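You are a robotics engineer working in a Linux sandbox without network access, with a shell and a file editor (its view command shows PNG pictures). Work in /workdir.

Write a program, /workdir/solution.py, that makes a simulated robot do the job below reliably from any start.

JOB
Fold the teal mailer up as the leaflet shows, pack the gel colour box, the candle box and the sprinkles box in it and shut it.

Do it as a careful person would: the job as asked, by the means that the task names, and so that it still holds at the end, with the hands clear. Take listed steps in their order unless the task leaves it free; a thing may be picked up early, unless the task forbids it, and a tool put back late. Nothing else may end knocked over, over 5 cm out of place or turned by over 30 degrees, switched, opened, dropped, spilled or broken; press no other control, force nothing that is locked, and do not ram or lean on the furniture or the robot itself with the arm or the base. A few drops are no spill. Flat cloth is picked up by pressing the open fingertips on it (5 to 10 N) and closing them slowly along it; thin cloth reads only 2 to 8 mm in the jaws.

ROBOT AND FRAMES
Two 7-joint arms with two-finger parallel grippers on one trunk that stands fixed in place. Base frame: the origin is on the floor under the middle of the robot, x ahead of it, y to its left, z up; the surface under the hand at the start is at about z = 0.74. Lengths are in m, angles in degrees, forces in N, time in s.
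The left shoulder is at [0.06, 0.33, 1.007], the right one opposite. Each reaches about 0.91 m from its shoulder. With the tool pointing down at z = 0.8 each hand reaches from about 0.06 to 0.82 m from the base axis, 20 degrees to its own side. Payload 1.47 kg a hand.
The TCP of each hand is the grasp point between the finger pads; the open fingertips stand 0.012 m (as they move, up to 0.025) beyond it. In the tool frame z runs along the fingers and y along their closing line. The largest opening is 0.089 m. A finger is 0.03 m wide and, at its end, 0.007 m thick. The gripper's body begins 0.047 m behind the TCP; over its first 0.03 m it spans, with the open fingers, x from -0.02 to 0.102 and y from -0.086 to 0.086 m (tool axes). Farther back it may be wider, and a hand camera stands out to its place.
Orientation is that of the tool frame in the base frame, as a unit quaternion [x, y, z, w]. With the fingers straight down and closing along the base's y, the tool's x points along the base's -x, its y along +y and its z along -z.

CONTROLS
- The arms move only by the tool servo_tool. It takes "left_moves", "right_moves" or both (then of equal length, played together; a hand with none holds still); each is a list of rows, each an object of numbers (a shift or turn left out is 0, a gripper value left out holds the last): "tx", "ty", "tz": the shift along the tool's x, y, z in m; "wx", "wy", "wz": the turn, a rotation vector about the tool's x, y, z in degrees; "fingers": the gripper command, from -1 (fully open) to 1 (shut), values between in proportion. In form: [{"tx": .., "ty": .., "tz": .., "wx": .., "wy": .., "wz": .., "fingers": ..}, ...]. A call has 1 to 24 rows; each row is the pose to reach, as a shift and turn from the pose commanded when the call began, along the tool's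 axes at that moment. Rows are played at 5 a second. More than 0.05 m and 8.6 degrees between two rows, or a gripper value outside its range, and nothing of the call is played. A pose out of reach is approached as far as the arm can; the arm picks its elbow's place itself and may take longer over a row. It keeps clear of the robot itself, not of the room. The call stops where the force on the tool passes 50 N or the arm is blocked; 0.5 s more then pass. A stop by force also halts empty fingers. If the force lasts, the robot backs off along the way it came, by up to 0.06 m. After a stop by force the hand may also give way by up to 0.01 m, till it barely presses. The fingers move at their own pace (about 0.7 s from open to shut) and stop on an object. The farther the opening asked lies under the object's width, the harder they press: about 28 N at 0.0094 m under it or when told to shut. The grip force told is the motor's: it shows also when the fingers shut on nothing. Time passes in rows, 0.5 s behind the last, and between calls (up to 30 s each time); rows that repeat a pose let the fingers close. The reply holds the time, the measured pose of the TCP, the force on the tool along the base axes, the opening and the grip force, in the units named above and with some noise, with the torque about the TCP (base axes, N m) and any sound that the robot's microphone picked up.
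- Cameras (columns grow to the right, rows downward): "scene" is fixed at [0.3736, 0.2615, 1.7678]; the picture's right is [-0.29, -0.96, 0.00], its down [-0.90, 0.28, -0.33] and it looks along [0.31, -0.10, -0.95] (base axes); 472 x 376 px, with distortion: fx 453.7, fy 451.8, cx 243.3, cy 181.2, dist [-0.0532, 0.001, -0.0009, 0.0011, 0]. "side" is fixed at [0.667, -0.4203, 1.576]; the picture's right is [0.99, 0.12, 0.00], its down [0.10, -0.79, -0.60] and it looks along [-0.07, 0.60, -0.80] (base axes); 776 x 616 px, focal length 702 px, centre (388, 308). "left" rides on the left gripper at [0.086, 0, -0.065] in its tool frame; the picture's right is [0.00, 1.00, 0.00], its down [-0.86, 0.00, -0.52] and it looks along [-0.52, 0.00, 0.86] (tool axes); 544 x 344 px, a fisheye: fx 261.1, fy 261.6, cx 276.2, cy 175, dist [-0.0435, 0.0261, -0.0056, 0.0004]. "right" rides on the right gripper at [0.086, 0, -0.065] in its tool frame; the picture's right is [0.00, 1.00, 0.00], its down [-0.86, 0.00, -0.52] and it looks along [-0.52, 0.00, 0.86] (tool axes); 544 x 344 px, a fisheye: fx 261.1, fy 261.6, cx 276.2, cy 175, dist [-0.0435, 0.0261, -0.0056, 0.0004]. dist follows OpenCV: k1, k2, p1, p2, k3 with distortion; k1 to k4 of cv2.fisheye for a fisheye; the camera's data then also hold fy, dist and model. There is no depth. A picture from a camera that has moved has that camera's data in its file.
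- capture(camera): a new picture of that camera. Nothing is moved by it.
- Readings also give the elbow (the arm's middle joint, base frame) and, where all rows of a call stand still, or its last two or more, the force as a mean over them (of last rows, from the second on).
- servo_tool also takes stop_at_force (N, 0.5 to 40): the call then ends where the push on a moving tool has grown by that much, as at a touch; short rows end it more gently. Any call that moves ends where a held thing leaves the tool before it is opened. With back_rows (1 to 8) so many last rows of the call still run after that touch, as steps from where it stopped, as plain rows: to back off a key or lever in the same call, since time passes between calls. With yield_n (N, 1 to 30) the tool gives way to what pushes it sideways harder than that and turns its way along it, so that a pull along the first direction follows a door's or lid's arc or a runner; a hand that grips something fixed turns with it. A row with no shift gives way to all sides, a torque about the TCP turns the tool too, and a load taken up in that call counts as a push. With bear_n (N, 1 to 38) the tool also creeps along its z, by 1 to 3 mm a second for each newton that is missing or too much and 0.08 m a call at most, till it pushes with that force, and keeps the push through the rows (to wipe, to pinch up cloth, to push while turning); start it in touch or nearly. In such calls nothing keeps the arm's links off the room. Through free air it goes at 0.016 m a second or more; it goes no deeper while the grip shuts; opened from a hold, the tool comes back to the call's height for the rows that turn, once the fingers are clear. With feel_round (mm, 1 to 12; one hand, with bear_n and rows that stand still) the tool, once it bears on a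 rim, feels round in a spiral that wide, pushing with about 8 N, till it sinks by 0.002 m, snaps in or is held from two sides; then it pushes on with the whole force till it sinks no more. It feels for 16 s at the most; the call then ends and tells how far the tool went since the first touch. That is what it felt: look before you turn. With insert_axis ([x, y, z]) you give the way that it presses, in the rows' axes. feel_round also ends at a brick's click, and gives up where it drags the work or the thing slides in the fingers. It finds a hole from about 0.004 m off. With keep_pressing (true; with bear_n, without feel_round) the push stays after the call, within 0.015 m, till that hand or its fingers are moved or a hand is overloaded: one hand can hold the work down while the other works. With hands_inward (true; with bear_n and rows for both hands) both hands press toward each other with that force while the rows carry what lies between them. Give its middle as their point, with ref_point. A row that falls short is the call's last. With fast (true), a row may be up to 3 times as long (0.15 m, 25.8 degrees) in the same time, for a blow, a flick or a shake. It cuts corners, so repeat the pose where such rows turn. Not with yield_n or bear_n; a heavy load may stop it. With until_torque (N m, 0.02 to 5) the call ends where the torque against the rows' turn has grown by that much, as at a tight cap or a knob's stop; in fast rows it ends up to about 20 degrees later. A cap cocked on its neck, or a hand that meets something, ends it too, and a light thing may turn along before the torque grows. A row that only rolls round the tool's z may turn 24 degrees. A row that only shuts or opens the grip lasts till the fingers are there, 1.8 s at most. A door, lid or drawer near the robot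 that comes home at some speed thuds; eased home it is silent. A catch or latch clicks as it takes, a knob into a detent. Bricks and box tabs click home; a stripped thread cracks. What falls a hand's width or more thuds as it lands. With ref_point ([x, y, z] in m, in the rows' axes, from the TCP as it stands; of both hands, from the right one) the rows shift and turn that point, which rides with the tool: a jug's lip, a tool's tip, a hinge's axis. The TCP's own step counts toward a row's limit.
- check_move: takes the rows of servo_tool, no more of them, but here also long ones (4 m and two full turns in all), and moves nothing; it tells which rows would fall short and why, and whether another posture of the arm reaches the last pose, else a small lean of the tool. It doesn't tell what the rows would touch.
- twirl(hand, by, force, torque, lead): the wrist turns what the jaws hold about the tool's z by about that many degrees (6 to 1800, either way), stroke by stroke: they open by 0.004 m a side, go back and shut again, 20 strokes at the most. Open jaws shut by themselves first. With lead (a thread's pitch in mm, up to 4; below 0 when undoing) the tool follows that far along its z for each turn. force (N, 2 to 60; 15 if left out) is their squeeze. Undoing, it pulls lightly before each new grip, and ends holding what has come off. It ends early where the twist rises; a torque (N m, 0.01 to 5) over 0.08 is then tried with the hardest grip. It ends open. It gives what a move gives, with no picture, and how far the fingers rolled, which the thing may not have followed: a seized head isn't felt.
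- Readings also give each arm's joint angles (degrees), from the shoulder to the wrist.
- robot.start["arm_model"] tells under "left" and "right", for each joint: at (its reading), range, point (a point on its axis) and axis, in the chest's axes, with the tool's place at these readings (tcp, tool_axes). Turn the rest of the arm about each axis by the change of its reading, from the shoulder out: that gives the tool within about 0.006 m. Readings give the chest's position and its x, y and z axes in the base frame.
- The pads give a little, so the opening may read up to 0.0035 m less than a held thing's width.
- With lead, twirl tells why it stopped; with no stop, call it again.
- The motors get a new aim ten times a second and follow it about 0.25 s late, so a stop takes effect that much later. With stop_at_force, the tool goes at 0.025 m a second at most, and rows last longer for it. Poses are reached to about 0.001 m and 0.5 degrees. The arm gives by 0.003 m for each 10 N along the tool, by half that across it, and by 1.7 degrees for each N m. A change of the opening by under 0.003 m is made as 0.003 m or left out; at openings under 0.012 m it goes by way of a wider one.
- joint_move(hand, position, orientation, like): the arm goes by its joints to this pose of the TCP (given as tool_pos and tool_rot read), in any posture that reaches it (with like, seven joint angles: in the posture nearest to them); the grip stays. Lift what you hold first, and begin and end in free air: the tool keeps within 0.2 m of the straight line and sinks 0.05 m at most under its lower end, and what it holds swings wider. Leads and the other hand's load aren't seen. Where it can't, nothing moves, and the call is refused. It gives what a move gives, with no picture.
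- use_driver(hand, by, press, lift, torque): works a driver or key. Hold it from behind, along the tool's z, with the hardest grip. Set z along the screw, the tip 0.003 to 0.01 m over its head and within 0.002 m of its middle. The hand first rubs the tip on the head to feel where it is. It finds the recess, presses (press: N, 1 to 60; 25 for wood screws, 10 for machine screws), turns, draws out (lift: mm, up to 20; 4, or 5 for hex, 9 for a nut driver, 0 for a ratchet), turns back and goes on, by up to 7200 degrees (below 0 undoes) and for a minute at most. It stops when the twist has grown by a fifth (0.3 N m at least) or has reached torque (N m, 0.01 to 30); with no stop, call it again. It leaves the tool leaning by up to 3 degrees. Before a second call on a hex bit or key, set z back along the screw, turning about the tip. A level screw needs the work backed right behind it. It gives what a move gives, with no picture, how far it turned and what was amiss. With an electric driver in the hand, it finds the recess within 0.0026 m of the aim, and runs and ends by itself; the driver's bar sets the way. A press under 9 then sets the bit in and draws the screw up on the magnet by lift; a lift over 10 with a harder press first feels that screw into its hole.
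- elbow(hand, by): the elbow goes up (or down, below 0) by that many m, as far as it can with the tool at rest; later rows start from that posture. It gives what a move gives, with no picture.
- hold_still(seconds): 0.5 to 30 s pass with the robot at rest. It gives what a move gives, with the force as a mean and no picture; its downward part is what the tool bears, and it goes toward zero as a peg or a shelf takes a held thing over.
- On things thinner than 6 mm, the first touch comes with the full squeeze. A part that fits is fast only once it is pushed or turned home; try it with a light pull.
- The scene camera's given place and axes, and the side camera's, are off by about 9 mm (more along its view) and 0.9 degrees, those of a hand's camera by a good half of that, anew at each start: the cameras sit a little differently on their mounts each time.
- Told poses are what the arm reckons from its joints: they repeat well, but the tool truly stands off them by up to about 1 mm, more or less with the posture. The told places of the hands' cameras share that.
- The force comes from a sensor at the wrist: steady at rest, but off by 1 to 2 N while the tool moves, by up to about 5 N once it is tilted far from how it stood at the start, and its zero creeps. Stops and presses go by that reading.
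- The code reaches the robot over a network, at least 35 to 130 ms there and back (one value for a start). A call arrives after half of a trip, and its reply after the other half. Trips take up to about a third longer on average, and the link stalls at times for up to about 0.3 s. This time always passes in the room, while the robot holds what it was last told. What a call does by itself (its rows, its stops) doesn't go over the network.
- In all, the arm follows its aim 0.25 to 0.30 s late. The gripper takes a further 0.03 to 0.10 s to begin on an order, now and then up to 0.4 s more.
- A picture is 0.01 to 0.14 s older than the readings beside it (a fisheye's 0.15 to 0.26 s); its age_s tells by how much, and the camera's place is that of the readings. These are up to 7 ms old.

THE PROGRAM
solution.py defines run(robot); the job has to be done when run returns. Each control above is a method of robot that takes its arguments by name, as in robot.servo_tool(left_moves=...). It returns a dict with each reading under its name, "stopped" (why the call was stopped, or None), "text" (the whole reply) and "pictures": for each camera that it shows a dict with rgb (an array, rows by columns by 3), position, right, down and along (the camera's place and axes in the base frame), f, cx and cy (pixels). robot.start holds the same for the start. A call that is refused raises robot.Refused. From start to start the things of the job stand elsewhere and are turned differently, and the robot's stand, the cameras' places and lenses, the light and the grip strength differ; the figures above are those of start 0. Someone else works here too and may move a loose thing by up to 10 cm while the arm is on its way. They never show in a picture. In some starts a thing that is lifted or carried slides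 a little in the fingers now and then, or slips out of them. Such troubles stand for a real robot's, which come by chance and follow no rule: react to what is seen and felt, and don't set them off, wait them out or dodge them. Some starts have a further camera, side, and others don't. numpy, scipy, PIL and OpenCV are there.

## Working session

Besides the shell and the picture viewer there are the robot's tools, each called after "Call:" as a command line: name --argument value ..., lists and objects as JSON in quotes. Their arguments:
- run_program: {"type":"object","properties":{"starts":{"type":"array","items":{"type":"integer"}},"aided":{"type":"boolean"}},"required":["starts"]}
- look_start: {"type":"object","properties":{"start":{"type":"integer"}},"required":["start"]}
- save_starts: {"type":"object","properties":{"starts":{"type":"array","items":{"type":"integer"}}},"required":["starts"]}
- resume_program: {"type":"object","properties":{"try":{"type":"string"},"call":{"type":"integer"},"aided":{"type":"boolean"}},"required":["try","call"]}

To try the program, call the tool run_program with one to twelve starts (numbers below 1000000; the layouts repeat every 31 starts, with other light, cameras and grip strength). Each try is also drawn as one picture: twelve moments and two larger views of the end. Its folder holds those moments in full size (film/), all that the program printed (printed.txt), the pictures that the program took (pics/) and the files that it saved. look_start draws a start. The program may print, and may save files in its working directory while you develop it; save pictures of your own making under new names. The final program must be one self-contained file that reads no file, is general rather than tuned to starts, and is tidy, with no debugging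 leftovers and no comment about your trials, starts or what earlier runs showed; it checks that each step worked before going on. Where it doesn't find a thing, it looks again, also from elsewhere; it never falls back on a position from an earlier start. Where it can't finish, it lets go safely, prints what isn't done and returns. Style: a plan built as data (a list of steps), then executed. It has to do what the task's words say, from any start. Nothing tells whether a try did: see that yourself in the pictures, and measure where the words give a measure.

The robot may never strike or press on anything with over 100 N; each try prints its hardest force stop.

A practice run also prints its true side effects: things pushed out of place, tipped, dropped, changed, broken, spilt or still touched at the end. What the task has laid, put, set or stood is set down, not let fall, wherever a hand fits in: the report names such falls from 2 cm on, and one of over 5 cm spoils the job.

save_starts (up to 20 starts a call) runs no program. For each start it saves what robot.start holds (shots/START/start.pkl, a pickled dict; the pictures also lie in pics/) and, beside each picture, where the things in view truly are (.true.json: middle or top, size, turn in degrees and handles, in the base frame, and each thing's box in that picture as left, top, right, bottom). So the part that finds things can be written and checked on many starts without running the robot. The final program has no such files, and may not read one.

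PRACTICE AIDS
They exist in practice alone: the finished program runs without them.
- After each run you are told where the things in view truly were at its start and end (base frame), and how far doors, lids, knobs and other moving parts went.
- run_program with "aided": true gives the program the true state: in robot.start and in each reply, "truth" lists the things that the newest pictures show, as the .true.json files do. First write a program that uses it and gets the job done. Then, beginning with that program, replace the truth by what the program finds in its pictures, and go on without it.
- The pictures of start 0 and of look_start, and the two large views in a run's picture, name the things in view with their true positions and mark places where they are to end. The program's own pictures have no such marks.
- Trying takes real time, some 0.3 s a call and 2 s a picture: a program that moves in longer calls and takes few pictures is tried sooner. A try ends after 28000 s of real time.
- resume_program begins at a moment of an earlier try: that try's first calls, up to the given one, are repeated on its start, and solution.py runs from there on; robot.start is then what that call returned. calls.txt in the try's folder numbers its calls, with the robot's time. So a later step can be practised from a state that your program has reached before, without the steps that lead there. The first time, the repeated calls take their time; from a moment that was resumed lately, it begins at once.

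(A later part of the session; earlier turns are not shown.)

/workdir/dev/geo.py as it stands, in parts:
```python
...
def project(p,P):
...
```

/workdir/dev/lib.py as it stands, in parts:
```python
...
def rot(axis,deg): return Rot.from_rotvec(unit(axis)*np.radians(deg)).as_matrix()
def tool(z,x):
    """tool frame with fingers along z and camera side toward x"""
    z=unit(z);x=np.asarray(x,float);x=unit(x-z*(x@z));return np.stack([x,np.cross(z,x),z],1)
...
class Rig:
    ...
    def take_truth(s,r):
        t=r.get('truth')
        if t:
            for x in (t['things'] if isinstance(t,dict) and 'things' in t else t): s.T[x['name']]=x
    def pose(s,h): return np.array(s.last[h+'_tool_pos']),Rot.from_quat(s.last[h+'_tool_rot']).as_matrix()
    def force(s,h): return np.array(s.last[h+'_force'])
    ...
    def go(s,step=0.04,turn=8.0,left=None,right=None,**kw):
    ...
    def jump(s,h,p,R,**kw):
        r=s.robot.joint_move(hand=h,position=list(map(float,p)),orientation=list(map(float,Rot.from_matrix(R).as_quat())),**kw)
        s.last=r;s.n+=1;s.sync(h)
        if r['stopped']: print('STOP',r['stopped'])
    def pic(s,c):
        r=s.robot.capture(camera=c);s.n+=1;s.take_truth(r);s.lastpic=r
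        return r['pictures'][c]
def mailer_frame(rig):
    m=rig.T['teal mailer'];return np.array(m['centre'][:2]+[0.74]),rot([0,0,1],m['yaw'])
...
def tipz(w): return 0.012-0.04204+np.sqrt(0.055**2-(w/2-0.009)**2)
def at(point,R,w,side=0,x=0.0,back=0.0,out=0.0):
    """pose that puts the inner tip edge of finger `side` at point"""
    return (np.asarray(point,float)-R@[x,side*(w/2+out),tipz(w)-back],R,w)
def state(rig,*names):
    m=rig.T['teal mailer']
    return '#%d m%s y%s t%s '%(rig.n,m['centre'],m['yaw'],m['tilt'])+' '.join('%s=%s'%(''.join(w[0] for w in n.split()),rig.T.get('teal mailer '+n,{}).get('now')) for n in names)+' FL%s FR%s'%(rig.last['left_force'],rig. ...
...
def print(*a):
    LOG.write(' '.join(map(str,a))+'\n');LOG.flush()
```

View /workdir/v/a.png

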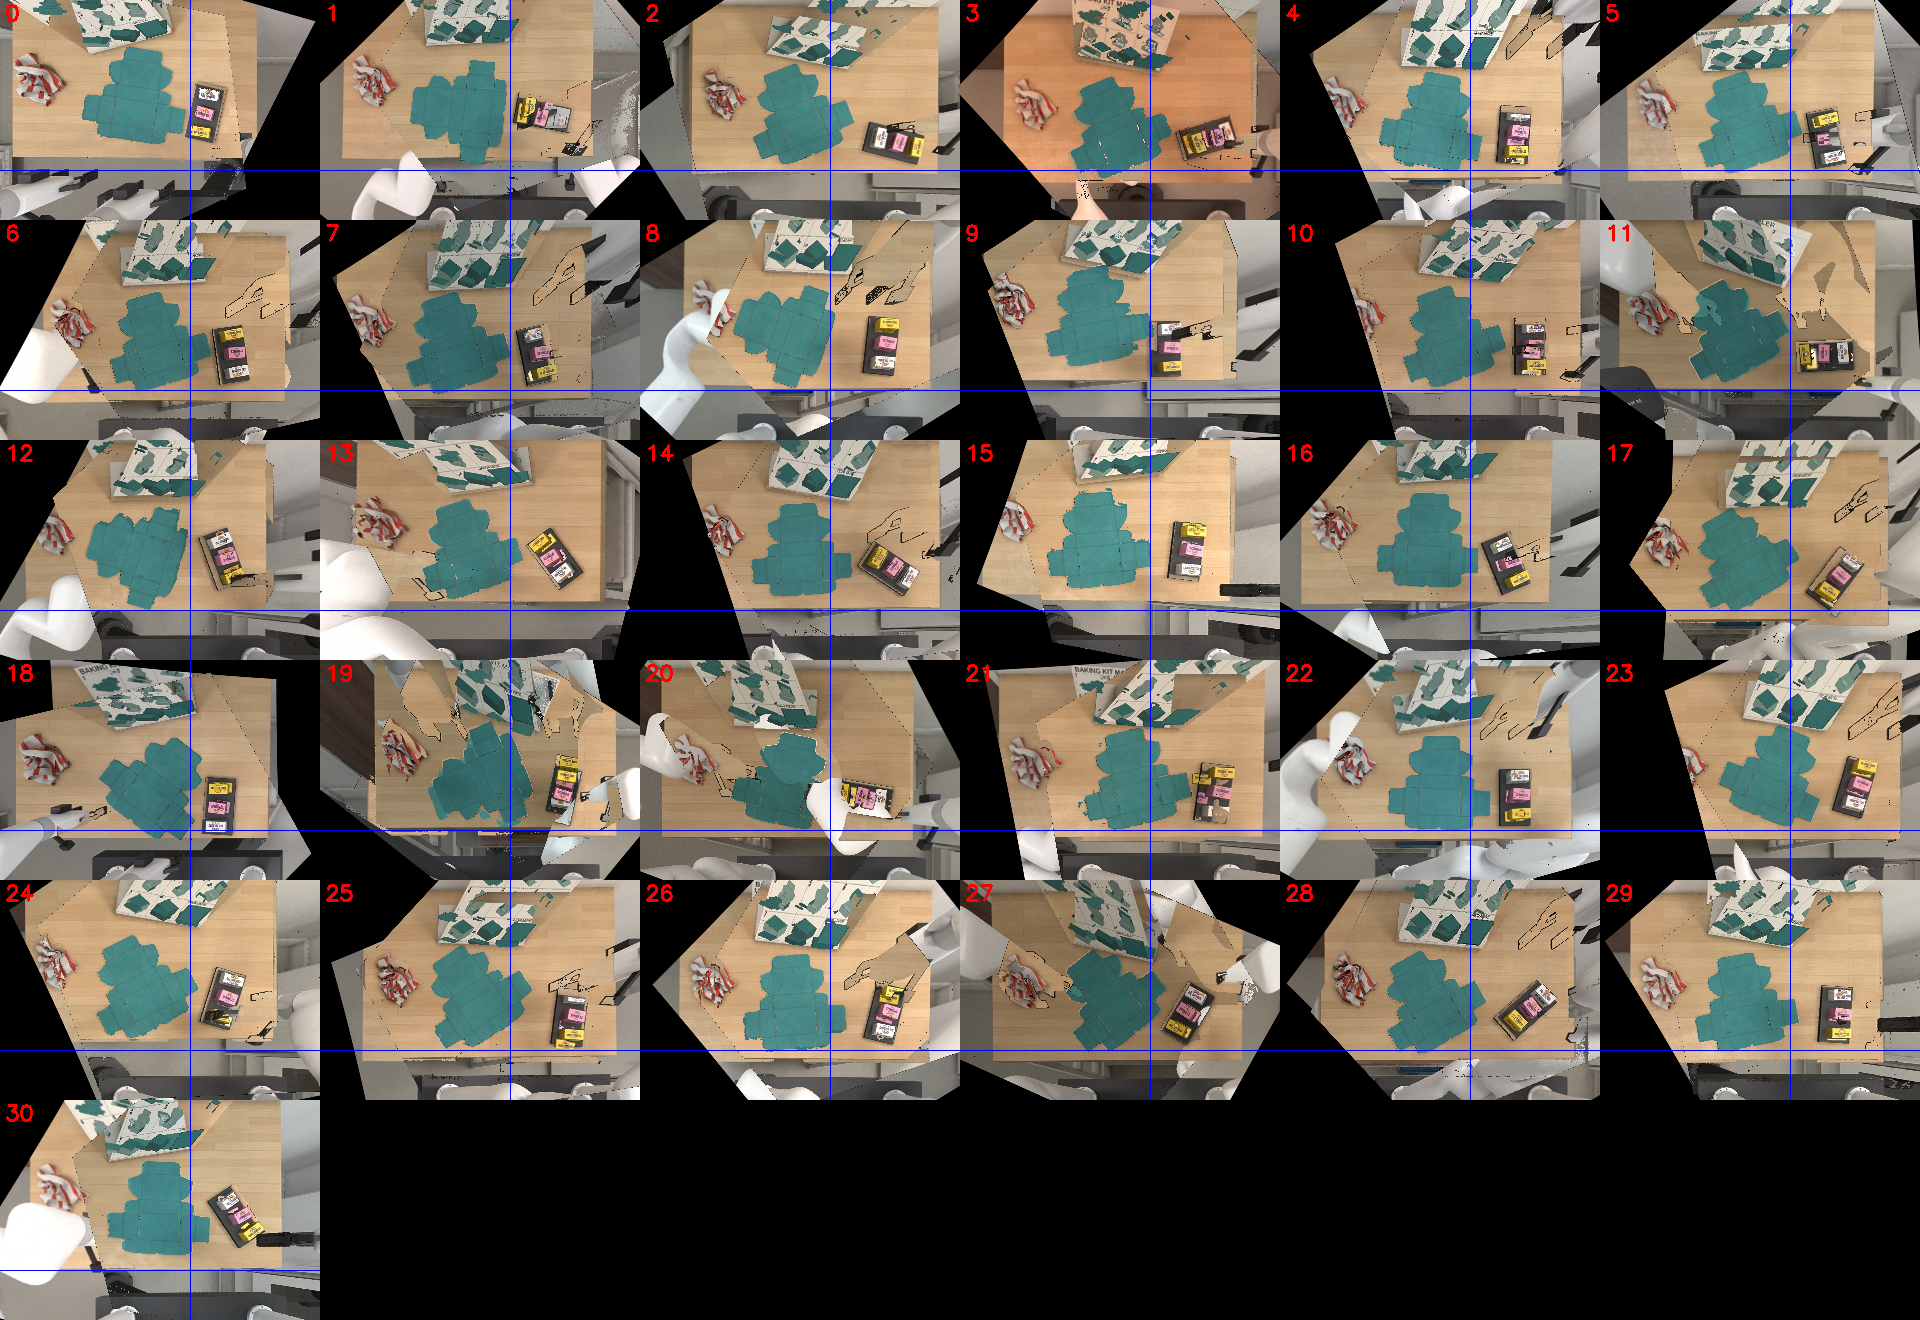

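```bash
cd /workdir/dev; cat > e3.py <<'E'
def run(robot):
    rig=Rig(robot);c,M=mailer_frame(rig)
    W=lambda *p:c+M@np.array(p)
    X,Y,Z=M.T
    L=tool(-Z,-X-Y)
    rig.jump('left',*at(W(-0.06,0.03,0.1),L,0.089)[:2])
    rig.go(left=at(W(-0.06,0.03,0.01),L,0.089))
    rig.go(left=at(W(-0.06,0.03,0.0005),L,0.089),step=0.002);print(state(rig))
    c=np.array([0.395,0.13,0.74]);M=rot(Z,-90);X,Y,Z=M.T;L=tool(-Z,-X-Y)
    rig.go(left=at(W(-0.06,0.03,0.0005),L,0.089),step=0.01);print(state(rig))
    rig.go(left=at(W(-0.06,0.03,0.01),L,0.089))
    c,M=mailer_frame(rig);X,Y,Z=M.T
    L=tool(-Z+0.3*X,-X)
    rig.go(left=at(W(-0.08,0.055,0.012),L,0,x=0.015));rig.go(left=at(W(-0.08,0.055,-0.006),L,0,x=0.015),step=0.002);print(state(rig))
    R=tool(-Z+0.8*Y,-Y)
    def tip():
        p,Q=rig.pose('right');return M.T@(p+Q@[-0.015,0,tipz(0)]-c)*1000
    def rep(t): print(t,(M.T@rig.force('right')).round(1),tip().round(1),state(rig,'front wall','right front ear').split('FR')[0])
    def arc(a,r):
        a=np.radians(a);return at(W(0.06,-0.0665-r*np.cos(a)-0.0015*np.sin(a),0.0015+r*np.sin(a)-0.0015*np.cos(a)),R,0,x=-0.015)
    rig.jump('right',*at(W(0.06,-0.145,0.1),R,0)[:2]);print(rig.last['right_joint angles'])
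    rig.go(right=[at(W(0.06,-0.145,0.1),R,0,x=-0.015),at(W(0.06,-0.145,-0.025),R,0,x=-0.015),arc(-25,0.058)],step=0.02);rep('under')
    a0=-25
    for a in (0,10,20,30,40,50,60,30,75,40,90,50,105,60,120,70,135,80,150,90):
        rig.go(right=[arc(b,0.058) for b in np.linspace(a0,a,int(abs(a-a0)/6)+2)[1:]]+[arc(a,0.058)]*2);rep(a);a0=a
    for t in (2,10,30,30):
        rig.take_truth(robot.hold_still(seconds=t));print(t,state(rig,'front wall'))
    rig.pic('side')
E
./mk e3.py
```

```text
(no output)
```

Call:
run_program --starts '[14]' --aided true

```text
start 14: the program ran to its end; ended at 145 s after 34 calls; force stops 3, the hardest at 54 N; side effects: prize box is still touched; picture: runs/011_start14/film.png
truly, at the start (base frame, m): teal mailer middle [0.506, 0.13, 0.741], turned -87.0 degrees; gel colour box middle [0.45, -0.387, 0.757], turned 148.0 degrees; teal mailer inside top [0.51, 0.13, 0.743], turned -87.0 degrees; candle box middle [0.552, -0.234, 0.757], turned 149.0 degrees; sprinkles box middle [0.501, -0.31, 0.758], turned 142.0 degrees; black slate board middle [0.501, -0.31, 0.744], turned 146.0 degrees; teal mailer front wall middle [0.406, 0.124, 0.741], turned to 0.0 degrees (shut 90.0, open 0.0); teal mailer right front ear middle [0.415, -0.011, 0.741], turned to -0.0 degrees (shut 90.0, open 0.0); teal mailer right outer wall middle [0.515, -0.012, 0.741], turned to 0.0 degrees (shut 90.0, open 0.0); teal mailer back wall middle [0.607, 0.136, 0.741], turned to -0.0 degrees (shut 90.0, open 0.0); teal mailer left front ear middle [0.399, 0.259, 0.741], turned to -0.0 degrees (shut 90.0, open 0.0); teal mailer right wall top middle [0.517, -0.05, 0.741], turned to 0.0 degrees (shut 90.0, open 0.0); teal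 mailer left outer wall middle [0.498, 0.272, 0.741], turned to 0.0 degrees (shut 90.0, open 0.0); teal mailer right back ear middle [0.613, 0.001, 0.741], turned to 0.0 degrees (shut 90.0, open 0.0); teal mailer right inner wall middle [0.519, -0.086, 0.741], turned to 0.0 degrees (shut 90.0, open 0.0); teal mailer left wall top middle [0.495, 0.309, 0.741], turned to 0.0 degrees (shut 90.0, open 0.0)
truly, at the end (base frame, m): teal mailer middle [0.47, 0.134, 0.741], turned -86.0 degrees; gel colour box middle [0.45, -0.387, 0.757], turned 148.0 degrees; teal mailer inside top [0.474, 0.134, 0.743], turned -86.0 degrees; candle box middle [0.552, -0.234, 0.757], turned 149.0 degrees; sprinkles box middle [0.501, -0.31, 0.758], turned 142.0 degrees; teal mailer left back ear middle [0.559, 0.276, 0.742], turned to 0.0 degrees (shut 90.0, open 0.0); teal mailer front wall middle [0.37, 0.126, 0.742], turned to 0.1 degrees (shut 90.0, open 0.0); teal mailer left outer wall middle [0.459, 0.276, 0.741], turned to 0.0 degrees (shut 90.0, open 0.0); teal mailer back wall middle [0.571, 0.142, 0.741], turned to 0.0 degrees (shut 90.0, open 0.0); teal mailer right front ear middle [0.382, -0.009, 0.742], turned to -0.0 degrees (shut 90.0, open 0.0); teal mailer left wall top middle [0.456, 0.313, 0.742], turned to -0.0 degrees (shut 90.0, open 0.0); teal mailer right outer wall middle [0.481, -0.008, 0.742], turned to -0.0 degrees (shut 90.0, open 0.0); teal mailer left inner wall middle [0.453, 0.35, 0.742], turned to -0.0 degrees (shut 90.0, open 0.0); teal mailer left lid wing middle [0.661, 0.272, 0.742], turned to 0.0 degrees (shut 90.0, open 0.0); teal mailer left front ear middle [0.361, 0.261, 0.742], turned to 0.0 degrees (shut 90.0, open 0.0); teal mailer lid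 middle [0.669, 0.149, 0.742], turned to -0.0 degrees (shut 90.0, open 0.0)
truly, parts that move: teal mailer front wall turns from 90 (shut) to 0 (open) degrees: 0 at the start, 0 to 0.1 on the way, 0.1 at the end; teal mailer right front ear turns from 90 (shut) to 0 (open) degrees: -0 at the start, -0 to -0 on the way, -0 at the end; teal mailer right outer wall turns from 90 (shut) to 0 (open) degrees: 0 at the start, 0 to 0.1 on the way, -0 at the end; teal mailer back wall turns from 90 (shut) to 0 (open) degrees: -0 at the start, -0 to -0 on the way, 0 at the end; teal mailer left front ear turns from 90 (shut) to 0 (open) degrees: -0 at the start, -0 to -0 on the way, 0 at the end; teal mailer right wall top turns from 90 (shut) to 0 (open) degrees: 0 at the start, 0 to 0 on the way, 0 at the end; teal mailer left outer wall turns from 90 (shut) to 0 (open) degrees: 0 at the start, 0 to 0 on the way, 0 at the end; teal mailer right back ear turns from 90 (shut) to 0 (open) degrees: 0 at the start, 0 to 0 on the way, 0 at the end
```

```bash
cd /workdir/dev; cat $(./last)/log.txt
```

```text
#3 m[0.506, 0.13, 0.741] y-87.0 t0  FL[-3.0, 0.1, 7.2] FR[0.1, -0.2, 0.2]
#4 m[0.465, 0.136, 0.741] y-85.0 t0  FL[2.4, -0.4, 5.0] FR[0.1, 0.4, -0.3]
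#7 m[0.469, 0.133, 0.741] y-85.0 t0  FL[-8.3, 0.1, 20.3] FR[0.0, 0.3, 0.0]
[70.8, 3.1, -3.2, 139.2, -65.2, 37.4, -63.7]
STOP stopped in row 8 (right hand): the force on the tool passed its limit at 50
under [ 1.  -4.2  4.1] [  58.4 -146.6   14.3] #9 m[0.47, 0.134, 0.742] y-85.0 t0 fw=0.1 rfe=0.0 FL[-2.0, 0.1, 4.5] 
STOP stopped in row 3 (right hand): the force on the tool passed its limit at 54
0 [ 1.9 -3.5  5.2] [  57.2 -146.1   14.6] #10 m[0.47, 0.134, 0.741] y-85.0 t0 fw=0.1 rfe=0.0 FL[-1.0, 0.0, 2.9] 
STOP stopped in row 3 (right hand): the force on the tool passed its limit at 51
10 [ 0.3 -1.2  0.8] [  58.5 -145.3   15.5] #11 m[0.47, 0.134, 0.741] y-85.0 t0 fw=0.1 rfe=0.0 FL[-2.0, 0.3, 4.4] 
20 [0.  0.  2.8] [  59.3 -119.9   18.6] #12 m[0.47, 0.134, 0.741] y-86.0 t0 fw=0.1 rfe=0.0 FL[-0.3, 0.4, 3.2] 
30 [-0.  -1.2  0.5] [  59.6 -117.6   27.3] #13 m[0.47, 0.134, 0.741] y-86.0 t0 fw=0.1 rfe=0.0 FL[-0.1, 0.4, 3.2] 
40 [-0.2 -1.1  0.6] [  59.2 -111.8   35.6] #14 m[0.47, 0.134, 0.741] y-86.0 t0 fw=0.1 rfe=0.0 FL[0.0, 0.4, 3.2] 
50 [-0.2 -1.5  0.6] [  59.  -105.    42.9] #15 m[0.47, 0.134, 0.741] y-86.0 t0 fw=0.1 rfe=0.0 FL[0.0, 0.4, 3.2] 
60 [-0.6 -1.1  0.5] [ 59.3 -96.8  48.8] #16 m[0.47, 0.134, 0.741] y-86.0 t0 fw=0.1 rfe=0.0 FL[0.1, 0.4, 3.2] 
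30 [-0.1 -1.1  0.5] [  59.6 -117.3   27.4] #17 m[0.47, 0.134, 0.741] y-86.0 t0 fw=0.1 rfe=0.0 FL[0.2, 0.5, 3.2] 
75 [-0.2 -1.   0.5] [ 59.4 -82.7  54.8] #18 m[0.47, 0.134, 0.741] y-86.0 t0 fw=0.1 rfe=0.0 FL[0.2, 0.4, 3.2] 
40 [ 0.1 -1.   0.6] [  59.1 -111.7   35.9] #19 m[0.47, 0.134, 0.741] y-86.0 t0 fw=0.1 rfe=0.0 FL[0.3, 0.5, 3.3] 
90 [-0.7 -1.1  0.2] [ 59.  -67.7  58. ] #20 m[0.47, 0.134, 0.741] y-86.0 t0 fw=0.1 rfe=0.0 FL[0.3, 0.4, 3.2] 
50 [-0.1 -0.7  0.7] [  59.6 -104.7   42.7] #21 m[0.47, 0.134, 0.741] y-86.0 t0 fw=0.1 rfe=0.0 FL[0.3, 0.4, 3.3] 
105 [-0.2 -1.3  0.5] [ 59.1 -52.8  55.7] #22 m[0.47, 0.134, 0.741] y-86.0 t0 fw=0.1 rfe=0.0 FL[0.3, 0.5, 3.3] 
60 [-0.5 -0.9  0.6] [ 59.3 -96.9  48.9] #23 m[0.47, 0.134, 0.741] y-86.0 t0 fw=0.1 rfe=0.0 FL[0.4, 0.4, 3.4] 
120 [-0.5 -1.2  0.5] [ 59.1 -38.4  50.1] #24 m[0.47, 0.134, 0.741] y-86.0 t0 fw=0.1 rfe=0.0 FL[0.3, 0.3, 3.4] 
70 [-1.  -1.   0.7] [ 59.5 -87.8  53.3] #25 m[0.47, 0.134, 0.741] y-86.0 t0 fw=0.1 rfe=0.0 FL[0.2, 0.4, 3.7] 
135 [-0.4 -1.2  0.5] [ 58.6 -26.2  41.9] #26 m[0.47, 0.134, 0.741] y-86.0 t0 fw=0.1 rfe=0.0 FL[0.3, 0.3, 3.4] 
80 [-0.3 -1.1  0.7] [ 59.3 -78.   56.5] #27 m[0.47, 0.134, 0.741] y-86.0 t0 fw=0.1 rfe=0.0 FL[0.3, 0.3, 3.4] 
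150 [-0.1 -0.8  1.1] [ 59.2 -16.7  29.7] #28 m[0.47, 0.134, 0.741] y-86.0 t0 fw=0.1 rfe=0.0 FL[0.3, 0.4, 3.5] 
90 [-0.2 -0.8  0.6] [ 59.  -67.7  57. ] #29 m[0.47, 0.134, 0.741] y-86.0 t0 fw=0.1 rfe=0.0 FL[0.3, 0.4, 3.4] 
2 #29 m[0.47, 0.134, 0.741] y-86.0 t0 fw=0.1 FL[0.3, 0.4, 3.4] FR[-0.8, 0.1, 0.6]
10 #29 m[0.47, 0.134, 0.741] y-86.0 t0 fw=0.1 FL[0.3, 0.4, 3.4] FR[-0.8, 0.1, 0.6]
30 #29 m[0.47, 0.134, 0.741] y-86.0 t0 fw=0.1 FL[0.3, 0.4, 3.4] FR[-0.8, 0.1, 0.6]
30 #29 m[0.47, 0.134, 0.741] y-86.0 t0 fw=0.1 FL[0.3, 0.4, 3.4] FR[-0.8, 0.1, 0.6]
```

```bash
cd /workdir/dev; cat > e3.py <<'E'
def run(robot):
    t0=time.time()
    rig=Rig(robot);c,M=mailer_frame(rig)
    W=lambda *p:c+M@np.array(p)
    X,Y,Z=M.T
    L=tool(-Z+0.3*X,-X)
    R=tool(-Z+0.055*Y,X)
    sd=-1 if R[:,1]@Y>0 else 1
    rig.jump('left',*at(W(-0.07,0.05,0.1),L,0.0)[:2])
    rig.jump('right',*at(W(0.04,-0.145,0.1),R,0.089,sd)[:2])
    def tip():
        p,Q=rig.pose('right');return M.T@(p+Q@[0,sd*0.0445,0.012]-c)*1000
    def rep(t): print(t,(M.T@rig.force('right')).round(1),tip().round(1),state(rig,'front wall','right front ear').split('FR')[0])
    fw=lambda:rig.T['teal mailer front wall']['now']
    A=lambda y,z:at(W(0.04,y,z),R,0.089,sd)
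    for press,feed0,feed1 in ((-0.004,0.005,0.005),(-0.004,0.005,0.005),(-0.004,0.005,0.01),(-0.007,0.005,0.005),(-0.002,0.006,0.008),(-0.002,0.006,0.008)):
        c,M=mailer_frame(rig);X,Y,Z=M.T;R=tool(-Z+0.055*Y,X)
        rig.go(left=at(W(-0.06,0.0,0.012),L,0.089,x=0.015),right=A(-0.142,0.008))
        rig.go(left=at(W(-0.06,0.0,press),L,0.089,x=0.015),right=A(-0.142,-0.002),step=0.002);rep('ready')
        def arc(a,f):
            a=np.radians(a);return A(-0.0665-0.068*np.cos(a)+f,-0.001+0.068*np.sin(a))
        rig.go(right=[A(-0.138,-0.002),A(-0.1345,-0.002),A(-0.1345+feed0/2,-0.002),A(-0.1345+feed0,-0.002)]+[arc(a,feed0+feed1*min(1,a/35)) for a in (4,10,17,25,33,41,49)]);rep('arc')
        if fw()>20: break
        rig.go(left=(rig.cmd['left'][0]+Z*0.02,None))
    else: return
    c,M=mailer_frame(rig);X,Y,Z=M.T
    rig.go(left=[(rig.cmd['left'][0]+Z*0.02,None),at(W(-0.08,0.055,0.012),L,0,x=0.015)],step=0.02);rig.go(left=at(W(-0.08,0.055,-0.006),L,0,x=0.015),step=0.002)
    rig.go(right=A(-0.145,0.03),step=0.005);rep('free')
    R=tool(-Z+0.8*Y,-Y)
    def tip():
        p,Q=rig.pose('right');return M.T@(p+Q@[-0.015,0,tipz(0)]-c)*1000
    def arc(a,r):
        a=np.radians(a);return at(W(0.06,-0.0665-r*np.cos(a)-0.0015*np.sin(a),0.0015+r*np.sin(a)-0.0015*np.cos(a)),R,0,x=-0.015)
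    if fw()<24: return
    rig.go(right=(rig.cmd['right'][0]+Z*0.1,None,0))
    rig.jump('right',*at(W(0.06,-0.145,0.1),R,0)[:2]);print(rig.last['right_joint angles'])
    rig.go(right=[at(W(0.06,-0.145,0.022),R,0,x=-0.015),arc(22,0.058)],step=0.02);rep('under')
    a0=22
    for a in (30,40,50,60,30,75,40,90,50,105,60,120,70,135,80,150,90):
        rig.go(right=[arc(b,0.058) for b in np.linspace(a0,a,int(abs(a-a0)/6)+2)[1:]]+[arc(a,0.058)]*2);rep(a);a0=a
    for t in (2,10,30,30):
        rig.take_truth(robot.hold_still(seconds=t));print(t,state(rig,'front wall'))
    rig.pic('side');print(time.time()-t0)
E
./mk e3.py
```

```text
(no output)
```

Call:
run_program --starts '[14]' --aided true

```text
start 14: the program ran to its end; ended at 50 s after 26 calls; force stops 0; side effects: none; picture: runs/012_start14/film.png
truly, at the start (base frame, m): teal mailer middle [0.506, 0.13, 0.741], turned -87.0 degrees; gel colour box middle [0.45, -0.387, 0.757], turned 148.0 degrees; teal mailer inside top [0.51, 0.13, 0.743], turned -87.0 degrees; candle box middle [0.552, -0.234, 0.757], turned 149.0 degrees; sprinkles box middle [0.501, -0.31, 0.758], turned 142.0 degrees; black slate board middle [0.501, -0.31, 0.744], turned 146.0 degrees; teal mailer front wall middle [0.406, 0.124, 0.741], turned to 0.0 degrees (shut 90.0, open 0.0); teal mailer right front ear middle [0.415, -0.011, 0.741], turned to -0.0 degrees (shut 90.0, open 0.0); teal mailer right outer wall middle [0.515, -0.012, 0.741], turned to 0.0 degrees (shut 90.0, open 0.0); teal mailer back wall middle [0.607, 0.136, 0.741], turned to -0.0 degrees (shut 90.0, open 0.0); teal mailer left front ear middle [0.399, 0.259, 0.741], turned to -0.0 degrees (shut 90.0, open 0.0); teal mailer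 right wall top middle [0.517, -0.05, 0.741], turned to 0.0 degrees (shut 90.0, open 0.0); teal mailer left outer wall middle [0.498, 0.272, 0.741], turned to 0.0 degrees (shut 90.0, open 0.0); teal mailer right back ear middle [0.613, 0.001, 0.741], turned to 0.0 degrees (shut 90.0, open 0.0); teal mailer right inner wall middle [0.519, -0.086, 0.741], turned to 0.0 degrees (shut 90.0, open 0.0); teal mailer left wall top middle [0.495, 0.309, 0.741], turned to 0.0 degrees (shut 90.0, open 0.0)
truly, at the end (base frame, m): teal mailer middle [0.536, 0.136, 0.742], turned -81.0 degrees; gel colour box middle [0.45, -0.387, 0.757], turned 148.0 degrees; teal mailer inside top [0.54, 0.137, 0.743], turned -81.0 degrees; candle box middle [0.552, -0.234, 0.757], turned 149.0 degrees; sprinkles box middle [0.501, -0.31, 0.758], turned 142.0 degrees; teal mailer front wall middle [0.437, 0.121, 0.742], turned to 0.2 degrees (shut 90.0, open 0.0); teal mailer left outer wall middle [0.514, 0.277, 0.742], turned to 0.0 degrees (shut 90.0, open 0.0); teal mailer right front ear middle [0.458, -0.013, 0.742], turned to 0.0 degrees (shut 90.0, open 0.0); teal mailer back wall middle [0.635, 0.151, 0.741], turned to -0.0 degrees (shut 90.0, open 0.0); teal mailer left front ear middle [0.417, 0.254, 0.742], turned to 0.0 degrees (shut 90.0, open 0.0); teal mailer left wall top middle [0.508, 0.314, 0.742], turned to 0.0 degrees (shut 90.0, open 0.0); teal mailer right outer wall middle [0.558, -0.005, 0.741], turned to -0.0 degrees (shut 90.0, open 0.0); teal mailer left back ear middle [0.613, 0.285, 0.742], turned to 0.0 degrees (shut 90.0, open 0.0); teal mailer right wall top middle [0.563, -0.042, 0.741], turned to 0.0 degrees (shut 90.0, open 0.0); teal mailer left inner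 wall middle [0.502, 0.35, 0.742], turned to -0.0 degrees (shut 90.0, open 0.0); teal mailer right back ear middle [0.654, 0.018, 0.742], turned to 0.0 degrees (shut 90.0, open 0.0)
truly, parts that move: teal mailer front wall turns from 90 (shut) to 0 (open) degrees: 0 at the start, 0 to 0.2 on the way, 0.2 at the end; teal mailer right front ear turns from 90 (shut) to 0 (open) degrees: -0 at the start, -0 to -0 on the way, 0 at the end; teal mailer right outer wall turns from 90 (shut) to 0 (open) degrees: 0 at the start, 0 to 0 on the way, -0 at the end; teal mailer back wall turns from 90 (shut) to 0 (open) degrees: -0 at the start, -0 to -0 on the way, -0 at the end; teal mailer left front ear turns from 90 (shut) to 0 (open) degrees: -0 at the start, -0 to -0 on the way, 0 at the end; teal mailer right wall top turns from 90 (shut) to 0 (open) degrees: 0 at the start, 0 to 0 on the way, 0 at the end; teal mailer left outer wall turns from 90 (shut) to 0 (open) degrees: 0 at the start, 0 to 0 on the way, 0 at the end; teal mailer right back ear turns from 90 (shut) to 0 (open) degrees: 0 at the start, 0 to 0 on the way, 0 at the end
```

```bash
cd /workdir/dev; cat $(./last)/log.txt
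```

```text
ready [-0.1  0.4  1.9] [  40.6 -141.6    0.2] #4 m[0.507, 0.13, 0.741] y-87.0 t0 fw=0.0 rfe=-0.0 FL[-4.6, 0.4, 14.7] 
arc [-0.3 -0.2 -0.1] [  41.  -100.7   51.3] #5 m[0.51, 0.13, 0.741] y-86.0 t0 fw=0.2 rfe=0.0 FL[-1.3, 0.6, 11.3] 
ready [ 0.9 -0.5  2.8] [  40.5 -141.5    0.2] #8 m[0.51, 0.13, 0.741] y-86.0 t0 fw=0.2 rfe=0.0 FL[-4.6, 1.1, 13.1] 
arc [-0.  -0.4  0.1] [  41.  -100.6   51.6] #9 m[0.514, 0.131, 0.741] y-85.0 t0 fw=0.0 rfe=0.0 FL[-0.6, 0.3, 11.3] 
ready [-0.4 -0.2  2.3] [  40.3 -141.3    0.1] #12 m[0.514, 0.131, 0.741] y-85.0 t0 fw=0.0 rfe=0.0 FL[-4.0, 1.3, 13.5] 
arc [-0.3  0.  -0.1] [ 40.7 -95.   51.5] #13 m[0.52, 0.132, 0.741] y-84.0 t0 fw=0.0 rfe=0.0 FL[-0.2, 0.6, 10.4] 
ready [ 0.6 -0.8  3.6] [  40.8 -141.9   -0.2] #16 m[0.52, 0.132, 0.741] y-84.0 t0 fw=0.0 rfe=0.0 FL[-6.5, 1.8, 18.8] 
arc [-0.2  0.   0. ] [  40.9 -100.5   51.3] #17 m[0.525, 0.133, 0.741] y-83.0 t0 fw=0.0 rfe=0.0 FL[-1.7, 0.7, 16.0] 
ready [-0.  -0.1  2.4] [  41.  -141.3   -0. ] #20 m[0.525, 0.133, 0.741] y-83.0 t0 fw=0.0 rfe=0.0 FL[-2.9, 1.1, 10.0] 
arc [-0.5 -0.1  0.1] [ 40.8 -96.2  51.2] #21 m[0.53, 0.135, 0.741] y-82.0 t0 fw=0.0 rfe=0.0 FL[0.7, 0.7, 8.5] 
ready [-0.1 -0.6  2.5] [  40.3 -141.6    0. ] #24 m[0.53, 0.135, 0.741] y-82.0 t0 fw=0.1 rfe=0.0 FL[-3.9, 1.1, 10.5] 
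arc [0.1 0.1 0.1] [ 41.1 -96.   51.3] #25 m[0.536, 0.136, 0.741] y-81.0 t0 fw=0.2 rfe=0.0 FL[0.7, 0.7, 8.0] 
```

```bash
cd /workdir/dev; cat > e3.py <<'E'
def run(robot):
    t0=time.time();print('t0',t0)
    rig=Rig(robot);c,M=mailer_frame(rig)
    side=c[1]>0.14
    if side: name,LEN,HINGE,off='right outer wall',0.1415,0.1083,0.0
    else: name,LEN,HINGE,off='front wall',0.068,0.0665,0.03
    def frame():
        c,M=mailer_frame(rig)
        return c,(M@rot([0,0,1],90) if side else M),M
    c,M,M0=frame()
    W=lambda *p:c+M@np.array(p)
    X,Y,Z=M.T
    def tools(): return tool(-Z+0.3*M0[:,0],-M0[:,0]),rot(X,2.5)@(tool(-Z+0.8*X,-X) if side else tool(-Z-0.8*X,-X))
    L,R=tools()
    sd=-1 if R[:,1]@Y>0 else 1
    xc=0.014*np.sign(-R[2,0])
    A=lambda y,z:at(W(off,y,z),R,0.089,sd,x=xc)
    Hd=lambda z:at(c+M0@[-0.06,0,z],L,0.089,x=0.015)
    rig.jump('left',*Hd(0.08)[:2])
    rig.jump('right',*A(-HINGE-LEN-0.01,0.08)[:2])
    def tip():
        p,Q=rig.pose('right');return M.T@(p+Q@[xc,sd*0.0445,0.012]-c)*1000
    def rep(t): print(t,(M.T@rig.force('right')).round(1),tip().round(1),state(rig,name,'right wall top','right inner wall').split('FR')[0])
    fw=lambda:rig.T['teal mailer '+name]['now']
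    E=-HINGE-LEN
    for press,feed0,feed1 in ((-0.001,0.003,0.005),(-0.004,0.005,0.005)):
        c,M,M0=frame();X,Y,Z=M.T;L,R=tools()
        rig.go(left=Hd(0.012),right=A(E-0.008,0.008))
        z=0.0
        rig.go(left=Hd(press),right=A(E-0.008,z),step=0.003);rep('ready')
        for i in range(4):
            if rig.force('right')[2]>2: break
            z-=0.001;rig.go(right=A(E-0.008,z));rep('down')
        def arc(a,f):
            a=np.radians(a);return A(-HINGE-LEN*np.cos(a)+f,z+0.001+LEN*np.sin(a))
        rig.go(right=A(E+feed0,z),step=0.003);rep('push')
        k=0.5 if side else 1
        rig.go(right=[arc(a*k,feed0+feed1*min(1,a/35)) for a in (3,7,12)]);rep('arc')
        if fw()>2:
            rig.go(right=[arc(a*k,feed0+feed1*a/25) for a in (18,25,33,41,49)]);rep('arc');break
        rig.go(left=(rig.cmd['left'][0]+Z*0.02,None))
    print(time.time()-t0,rig.last['clock'])
E
./mk e3.py
```

```text
(no output)
```

Call:
run_program --starts '[14,30]' --aided true

```text
start 14: the program ran to its end; ended at 24 s after 14 calls; force stops 0; side effects: none; picture: runs/013_start14/film.png
truly, at the start (base frame, m): teal mailer middle [0.506, 0.13, 0.741], turned -87.0 degrees; gel colour box middle [0.45, -0.387, 0.757], turned 148.0 degrees; teal mailer inside top [0.51, 0.13, 0.743], turned -87.0 degrees; candle box middle [0.552, -0.234, 0.757], turned 149.0 degrees; sprinkles box middle [0.501, -0.31, 0.758], turned 142.0 degrees; black slate board middle [0.501, -0.31, 0.744], turned 146.0 degrees; teal mailer front wall middle [0.406, 0.124, 0.741], turned to 0.0 degrees (shut 90.0, open 0.0); teal mailer right front ear middle [0.415, -0.011, 0.741], turned to -0.0 degrees (shut 90.0, open 0.0); teal mailer right outer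 wall middle [0.515, -0.012, 0.741], turned to 0.0 degrees (shut 90.0, open 0.0); teal mailer back wall middle [0.607, 0.136, 0.741], turned to -0.0 degrees (shut 90.0, open 0.0); teal mailer left front ear middle [0.399, 0.259, 0.741], turned to -0.0 degrees (shut 90.0, open 0.0); teal mailer right wall top middle [0.517, -0.05, 0.741], turned to 0.0 degrees (shut 90.0, open 0.0); teal mailer left outer wall middle [0.498, 0.272, 0.741], turned to 0.0 degrees (shut 90.0, open 0.0); teal mailer right back ear middle [0.613, 0.001, 0.741], turned to 0.0 degrees (shut 90.0, open 0.0); teal mailer right inner wall middle [0.519, -0.086, 0.741], turned to 0.0 degrees (shut 90.0, open 0.0); teal mailer left wall top middle [0.495, 0.309, 0.741], turned to 0.0 degrees (shut 90.0, open 0.0)
truly, at the end (base frame, m): teal mailer middle [0.514, 0.131, 0.741], turned -85.0 degrees; gel colour box middle [0.45, -0.387, 0.757], turned 148.0 degrees; teal mailer inside top [0.518, 0.131, 0.743], turned -85.0 degrees; candle box middle [0.552, -0.234, 0.757], turned 149.0 degrees; sprinkles box middle [0.501, -0.31, 0.758], turned 142.0 degrees; teal mailer front wall middle [0.414, 0.122, 0.742], turned to 0.0 degrees (shut 90.0, open 0.0); teal mailer left outer wall middle [0.501, 0.273, 0.742], turned to 0.0 degrees (shut 90.0, open 0.0); teal mailer right front ear middle [0.427, -0.013, 0.742], turned to 0.0 degrees (shut 90.0, open 0.0); teal mailer back wall middle [0.614, 0.14, 0.742], turned to 0.0 degrees (shut 90.0, open 0.0); teal mailer left front ear middle [0.403, 0.256, 0.742], turned to 0.0 degrees (shut 90.0, open 0.0); teal mailer left wall top middle [0.497, 0.31, 0.742], turned to -0.0 degrees (shut 90.0, open 0.0); teal mailer left back ear middle [0.6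, 0.274, 0.742], turned to 0.0 degrees (shut 90.0, open 0.0); teal mailer right outer wall middle [0.527, -0.011, 0.741], turned to -0.0 degrees (shut 90.0, open 0.0); teal mailer left inner wall middle [0.494, 0.347, 0.742], turned to -0.0 degrees (shut 90.0, open 0.0); teal mailer right wall top middle [0.53, -0.048, 0.741], turned to 0.0 degrees (shut 90.0, open 0.0); teal mailer lid middle [0.712, 0.149, 0.742], turned to -0.0 degrees (shut 90.0, open 0.0)
truly, parts that move: teal mailer front wall turns from 90 (shut) to 0 (open) degrees: 0 at the start, 0 to 0.4 on the way, 0 at the end; teal mailer right front ear turns from 90 (shut) to 0 (open) degrees: -0 at the start, -0 to -0 on the way, 0 at the end; teal mailer right outer wall turns from 90 (shut) to 0 (open) degrees: 0 at the start, 0 to 0 on the way, -0 at the end; teal mailer back wall turns from 90 (shut) to 0 (open) degrees: -0 at the start, -0 to -0 on the way, 0 at the end; teal mailer left front ear turns from 90 (shut) to 0 (open) degrees: -0 at the start, -0 to -0 on the way, 0 at the end; teal mailer right wall top turns from 90 (shut) to 0 (open) degrees: 0 at the start, 0 to 0 on the way, 0 at the end; teal mailer left outer wall turns from 90 (shut) to 0 (open) degrees: 0 at the start, 0 to 0 on the way, 0 at the end; teal mailer right back ear turns from 90 (shut) to 0 (open) degrees: 0 at the start, 0 to 0 on the way, 0 at the end

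start 30: the program ran to its end; ended at 15 s after 7 calls; force stops 0; side effects: prize box is still touched; prize box right inner is still touched; picture: runs/013_start30/film.png
truly, at the start (base frame, m): teal mailer middle [0.512, 0.165, 0.741], turned -93.0 degrees; gel colour box middle [0.639, -0.163, 0.757], turned -55.0 degrees; teal mailer inside top [0.516, 0.165, 0.743], turned -93.0 degrees; candle box middle [0.486, -0.264, 0.757], turned -54.0 degrees; sprinkles box middle [0.562, -0.213, 0.758], turned -61.0 degrees; black slate board middle [0.562, -0.213, 0.744], turned -57.0 degrees; teal mailer right inner wall middle [0.5, -0.051, 0.741], turned to 0.0 degrees (shut 90.0, open 0.0); teal mailer right wall top middle [0.502, -0.015, 0.741], turned to 0.0 degrees (shut 90.0, open 0.0); teal mailer front wall middle [0.411, 0.17, 0.741], turned to 0.0 degrees (shut 90.0, open 0.0); teal mailer right front ear middle [0.405, 0.036, 0.741], turned to -0.0 degrees (shut 90.0, open 0.0); teal mailer right outer wall middle [0.504, 0.023, 0.741], turned to 0.0 degrees (shut 90.0, open 0.0); teal mailer left front ear middle [0.42, 0.305, 0.741], turned to -0.0 degrees (shut 90.0, open 0.0); teal mailer left outer wall middle [0.519, 0.307, 0.741], turned to 0.0 degrees (shut 90.0, open 0.0); teal mailer back wall middle [0.612, 0.16, 0.741], turned to -0.0 degrees (shut 90.0, open 0.0); teal mailer left wall top middle [0.521, 0.345, 0.741], turned to 0.0 degrees (shut 90.0, open 0.0); teal mailer right back ear middle [0.603, 0.025, 0.741], turned to 0.0 degrees (shut 90.0, open 0.0)
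truly, at the end (base frame, m): teal mailer middle [0.512, 0.167, 0.741], turned -93.0 degrees; gel colour box middle [0.639, -0.163, 0.757], turned -55.0 degrees; teal mailer inside top [0.516, 0.167, 0.743], turned -93.0 degrees; candle box middle [0.486, -0.264, 0.757], turned -54.0 degrees; sprinkles box middle [0.562, -0.213, 0.758], turned -61.0 degrees; teal mailer right inner wall middle [0.501, -0.039, 0.778], turned to 15.0 degrees (shut 90.0, open 0.0); teal mailer right wall top middle [0.503, -0.011, 0.754], turned to 17.3 degrees (shut 90.0, open 0.0); teal mailer right outer wall middle [0.505, 0.026, 0.747], turned to 9.2 degrees (shut 90.0, open 0.0); teal mailer left outer wall middle [0.52, 0.31, 0.741], turned to 0.0 degrees (shut 90.0, open 0.0); teal mailer back wall middle [0.613, 0.162, 0.741], turned to -0.0 degrees (shut 90.0, open 0.0); teal mailer front wall middle [0.412, 0.173, 0.742], turned to 0.1 degrees (shut 90.0, open 0.0); teal mailer left back ear middle [0.619, 0.297, 0.742], turned to 0.0 degrees (shut 90.0, open 0.0); teal mailer right back ear middle [0.604, 0.027, 0.742], turned to 0.0 degrees (shut 90.0, open 0.0); teal mailer left wall top middle [0.522, 0.347, 0.742], turned to -0.0 degrees (shut 90.0, open 0.0); teal mailer left front ear middle [0.421, 0.308, 0.742], turned to 0.0 degrees (shut 90.0, open 0.0); teal mailer right front ear middle [0.406, 0.038, 0.742], turned to 0.0 degrees (shut 90.0, open 0.0)
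truly, parts that move: teal mailer right inner wall turns from 90 (shut) to 0 (open) degrees: 0 at the start, 0 to 15 on the way, 15 at the end; teal mailer right wall top turns from 90 (shut) to 0 (open) degrees: 0 at the start, 0 to 17.3 on the way, 17.3 at the end; teal mailer front wall turns from 90 (shut) to 0 (open) degrees: 0 at the start, 0 to 0.1 on the way, 0.1 at the end; teal mailer right front ear turns from 90 (shut) to 0 (open) degrees: -0 at the start, -0 to -0 on the way, 0 at the end; teal mailer right outer wall turns from 90 (shut) to 0 (open) degrees: 0 at the start, 0 to 9.2 on the way, 9.2 at the end; teal mailer left front ear turns from 90 (shut) to 0 (open) degrees: -0 at the start, -0 to -0 on the way, 0 at the end; teal mailer left outer wall turns from 90 (shut) to 0 (open) degrees: 0 at the start, 0 to 0 on the way, 0 at the end; teal mailer back wall turns from 90 (shut) to 0 (open) degrees: -0 at the start, -0 to -0 on the way, -0 at the end
```

```bash
cd /workdir/dev; for d in $(./last 2); do cat $d/log.txt; done
```

```text
t0 1798078623.3309364
ready [1.6 0.6 1.4] [  29.9 -142.3    1.2] #4 m[0.506, 0.13, 0.741] y-87.0 t0 fw=0.0 rwt=-0.0 riw=0.0 FL[-3.0, 0.9, 8.0] 
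down [1.9 1.1 4.3] [  29.8 -142.5    1.1] #5 m[0.506, 0.13, 0.741] y-87.0 t0 fw=0.0 rwt=-0.0 riw=0.0 FL[-1.4, -0.1, 7.7] 
push [ 1.5 -2.9  3.1] [  29.3 -134.1    1.2] #6 m[0.506, 0.13, 0.741] y-87.0 t0 fw=0.0 rwt=-0.0 riw=0.0 FL[-1.1, -0.1, 7.8] 
arc [ 1.3  0.6 -0.8] [  30.2 -128.1   14.3] #7 m[0.509, 0.13, 0.741] y-86.0 t0 fw=0.4 rwt=-0.0 riw=0.0 FL[0.3, -0.3, 7.4] 
ready [1.9 1.  1.5] [  30.2 -142.     1. ] #10 m[0.509, 0.13, 0.741] y-86.0 t0 fw=0.4 rwt=-0.0 riw=0.0 FL[-5.2, 1.4, 15.1] 
down [1.8 1.1 3.5] [  30.  -142.8    0.7] #11 m[0.509, 0.13, 0.741] y-86.0 t0 fw=0.4 rwt=-0.0 riw=0.0 FL[-5.1, 1.2, 15.2] 
push [ 1.4 -3.9  3.5] [  29.2 -133.4    1.1] #12 m[0.51, 0.13, 0.741] y-86.0 t0 fw=0.2 rwt=-0.0 riw=0.0 FL[-3.2, 0.9, 14.2] 
arc [ 1.2  0.9 -0.4] [  31.1 -125.2   13.8] #13 m[0.514, 0.131, 0.741] y-85.0 t0 fw=0.0 rwt=0.0 riw=0.0 FL[-0.9, -0.1, 12.7] 
48.386358976364136 23.7
t0 1798078623.4629154
ready [-0.7  0.3  4.5] [  -0.3 -257.8    1.8] #4 m[0.512, 0.165, 0.741] y-93.0 t0 row=0.0 rwt=-0.0 riw=-0.0 FL[-2.1, 0.1, 5.8] 
push [-0.6 -3.7  6.6] [   1.2 -250.3    1.8] #5 m[0.512, 0.165, 0.741] y-93.0 t0 row=-0.0 rwt=0.0 riw=-0.0 FL[-1.8, 0.1, 5.4] 
arc [ 0.6 -2.9  0.2] [   0.1 -246.7   14.7] #6 m[0.512, 0.166, 0.741] y-93.0 t0 row=3.1 rwt=2.3 riw=2.1 FL[-0.8, 0.9, 7.2] 
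arc [ 1.  -3.9  1.6] [   0.5 -227.3   59.7] #7 m[0.512, 0.167, 0.741] y-93.0 t0 row=9.2 rwt=17.3 riw=15.0 FL[-0.1, 1.5, 7.3] 
27.372962713241577 14.5
```

```bash
cd /workdir/dev; python3 - <<'E'
import pickle
from geo import *
P=pickle.load(open('../runs/003_start14/P.pkl','rb'))
c=np.array([0.506,0.13,0.741]);a=np.radians(-86.6)
R=np.array([[np.cos(a),np.sin(a),0],[-np.sin(a),np.cos(a),0],[0,0,1]])
def rect(p,x0,x1,y0,y1,k=4):
    X,Y=np.meshgrid(np.arange(x0,x1,1/k)/1000,np.arange(y1,y0,-1/k)/1000)
    Q=np.stack([X.ravel(),Y.ravel(),np.full(X.size,0.002)],1)@R+c
    uv=project(p,Q).astype(np.float32)
    im=cv2.remap(p['rgb'][:,:,::-1],uv[:,0].reshape(X.shape),uv[:,1].reshape(X.shape),cv2.INTER_CUBIC)
    for x in range(x0,x1,20):
        for y in range(y0,y1,20): cv2.drawMarker(im,((x-x0)*k,(y1-y)*k),(0,0,255),0,5)
        cv2.putText(im,str(x),((x-x0)*k,12),0,0.4,(0,0,0))
    for y in range(y0,y1,20): cv2.putText(im,str(y),(0,(y1-y)*k),0,0.4,(0,0,0))
    return im
cv2.imwrite('../v/a.png',np.hstack([rect(P['b1'],-20,280,-140,140),rect(P['b3'],20,200,60,340)]))
E
python3 - <<'E'
import pickle,numpy as np
for s in range(31):
    d=pickle.load(open(f'/workdir/shots/{s}/start.pkl','rb'))
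    if s<10: print(s,d['left_joint angles'],d['right_joint angles'])
E
```

```text
0 [76.5, -35.5, -46.0, 127.3, -25.2, 80.0, -138.8] [35.9, -9.9, 3.9, 111.8, 0.7, 78.0, -140.5]
1 [37.2, -22.4, -15.5, 122.3, -5.9, 79.2, -156.0] [83.0, -26.8, -47.6, 113.9, -19.5, 85.2, -139.8]
2 [29.0, -1.4, 3.7, 107.0, 0.1, 74.4, -147.3] [79.7, -35.0, -44.8, 118.3, -23.9, 88.4, -138.7]
3 [46.5, -9.9, -18.0, 116.3, -3.2, 73.2, -150.2] [90.5, -45.7, -55.6, 119.3, -36.2, 90.6, -135.5]
4 [37.8, -20.5, -14.9, 118.9, -5.2, 80.8, -155.4] [83.3, -19.8, -51.4, 122.0, -16.2, 71.4, -141.2]
5 [38.8, -17.3, -15.1, 125.1, -4.7, 71.7, -154.2] [80.8, -29.6, -49.9, 126.3, -22.9, 74.9, -138.9]
6 [39.2, -15.7, -13.8, 114.7, -3.7, 80.5, -153.6] [77.3, -21.0, -60.9, 122.5, -19.6, 69.3, -154.8]
7 [36.8, -24.5, -16.3, 126.1, -6.9, 77.6, -156.6] [32.1, -5.9, -2.8, 117.9, -0.3, 68.0, -150.6]
8 [38.4, -6.2, -18.9, 119.3, -2.2, 66.5, -159.5] [86.2, -49.2, -54.2, 125.4, -37.9, 89.0, -135.3]
9 [69.6, -31.7, -51.7, 120.3, -24.7, 81.6, -153.6] [86.1, -22.3, -51.6, 116.4, -17.8, 78.5, -139.6]
```

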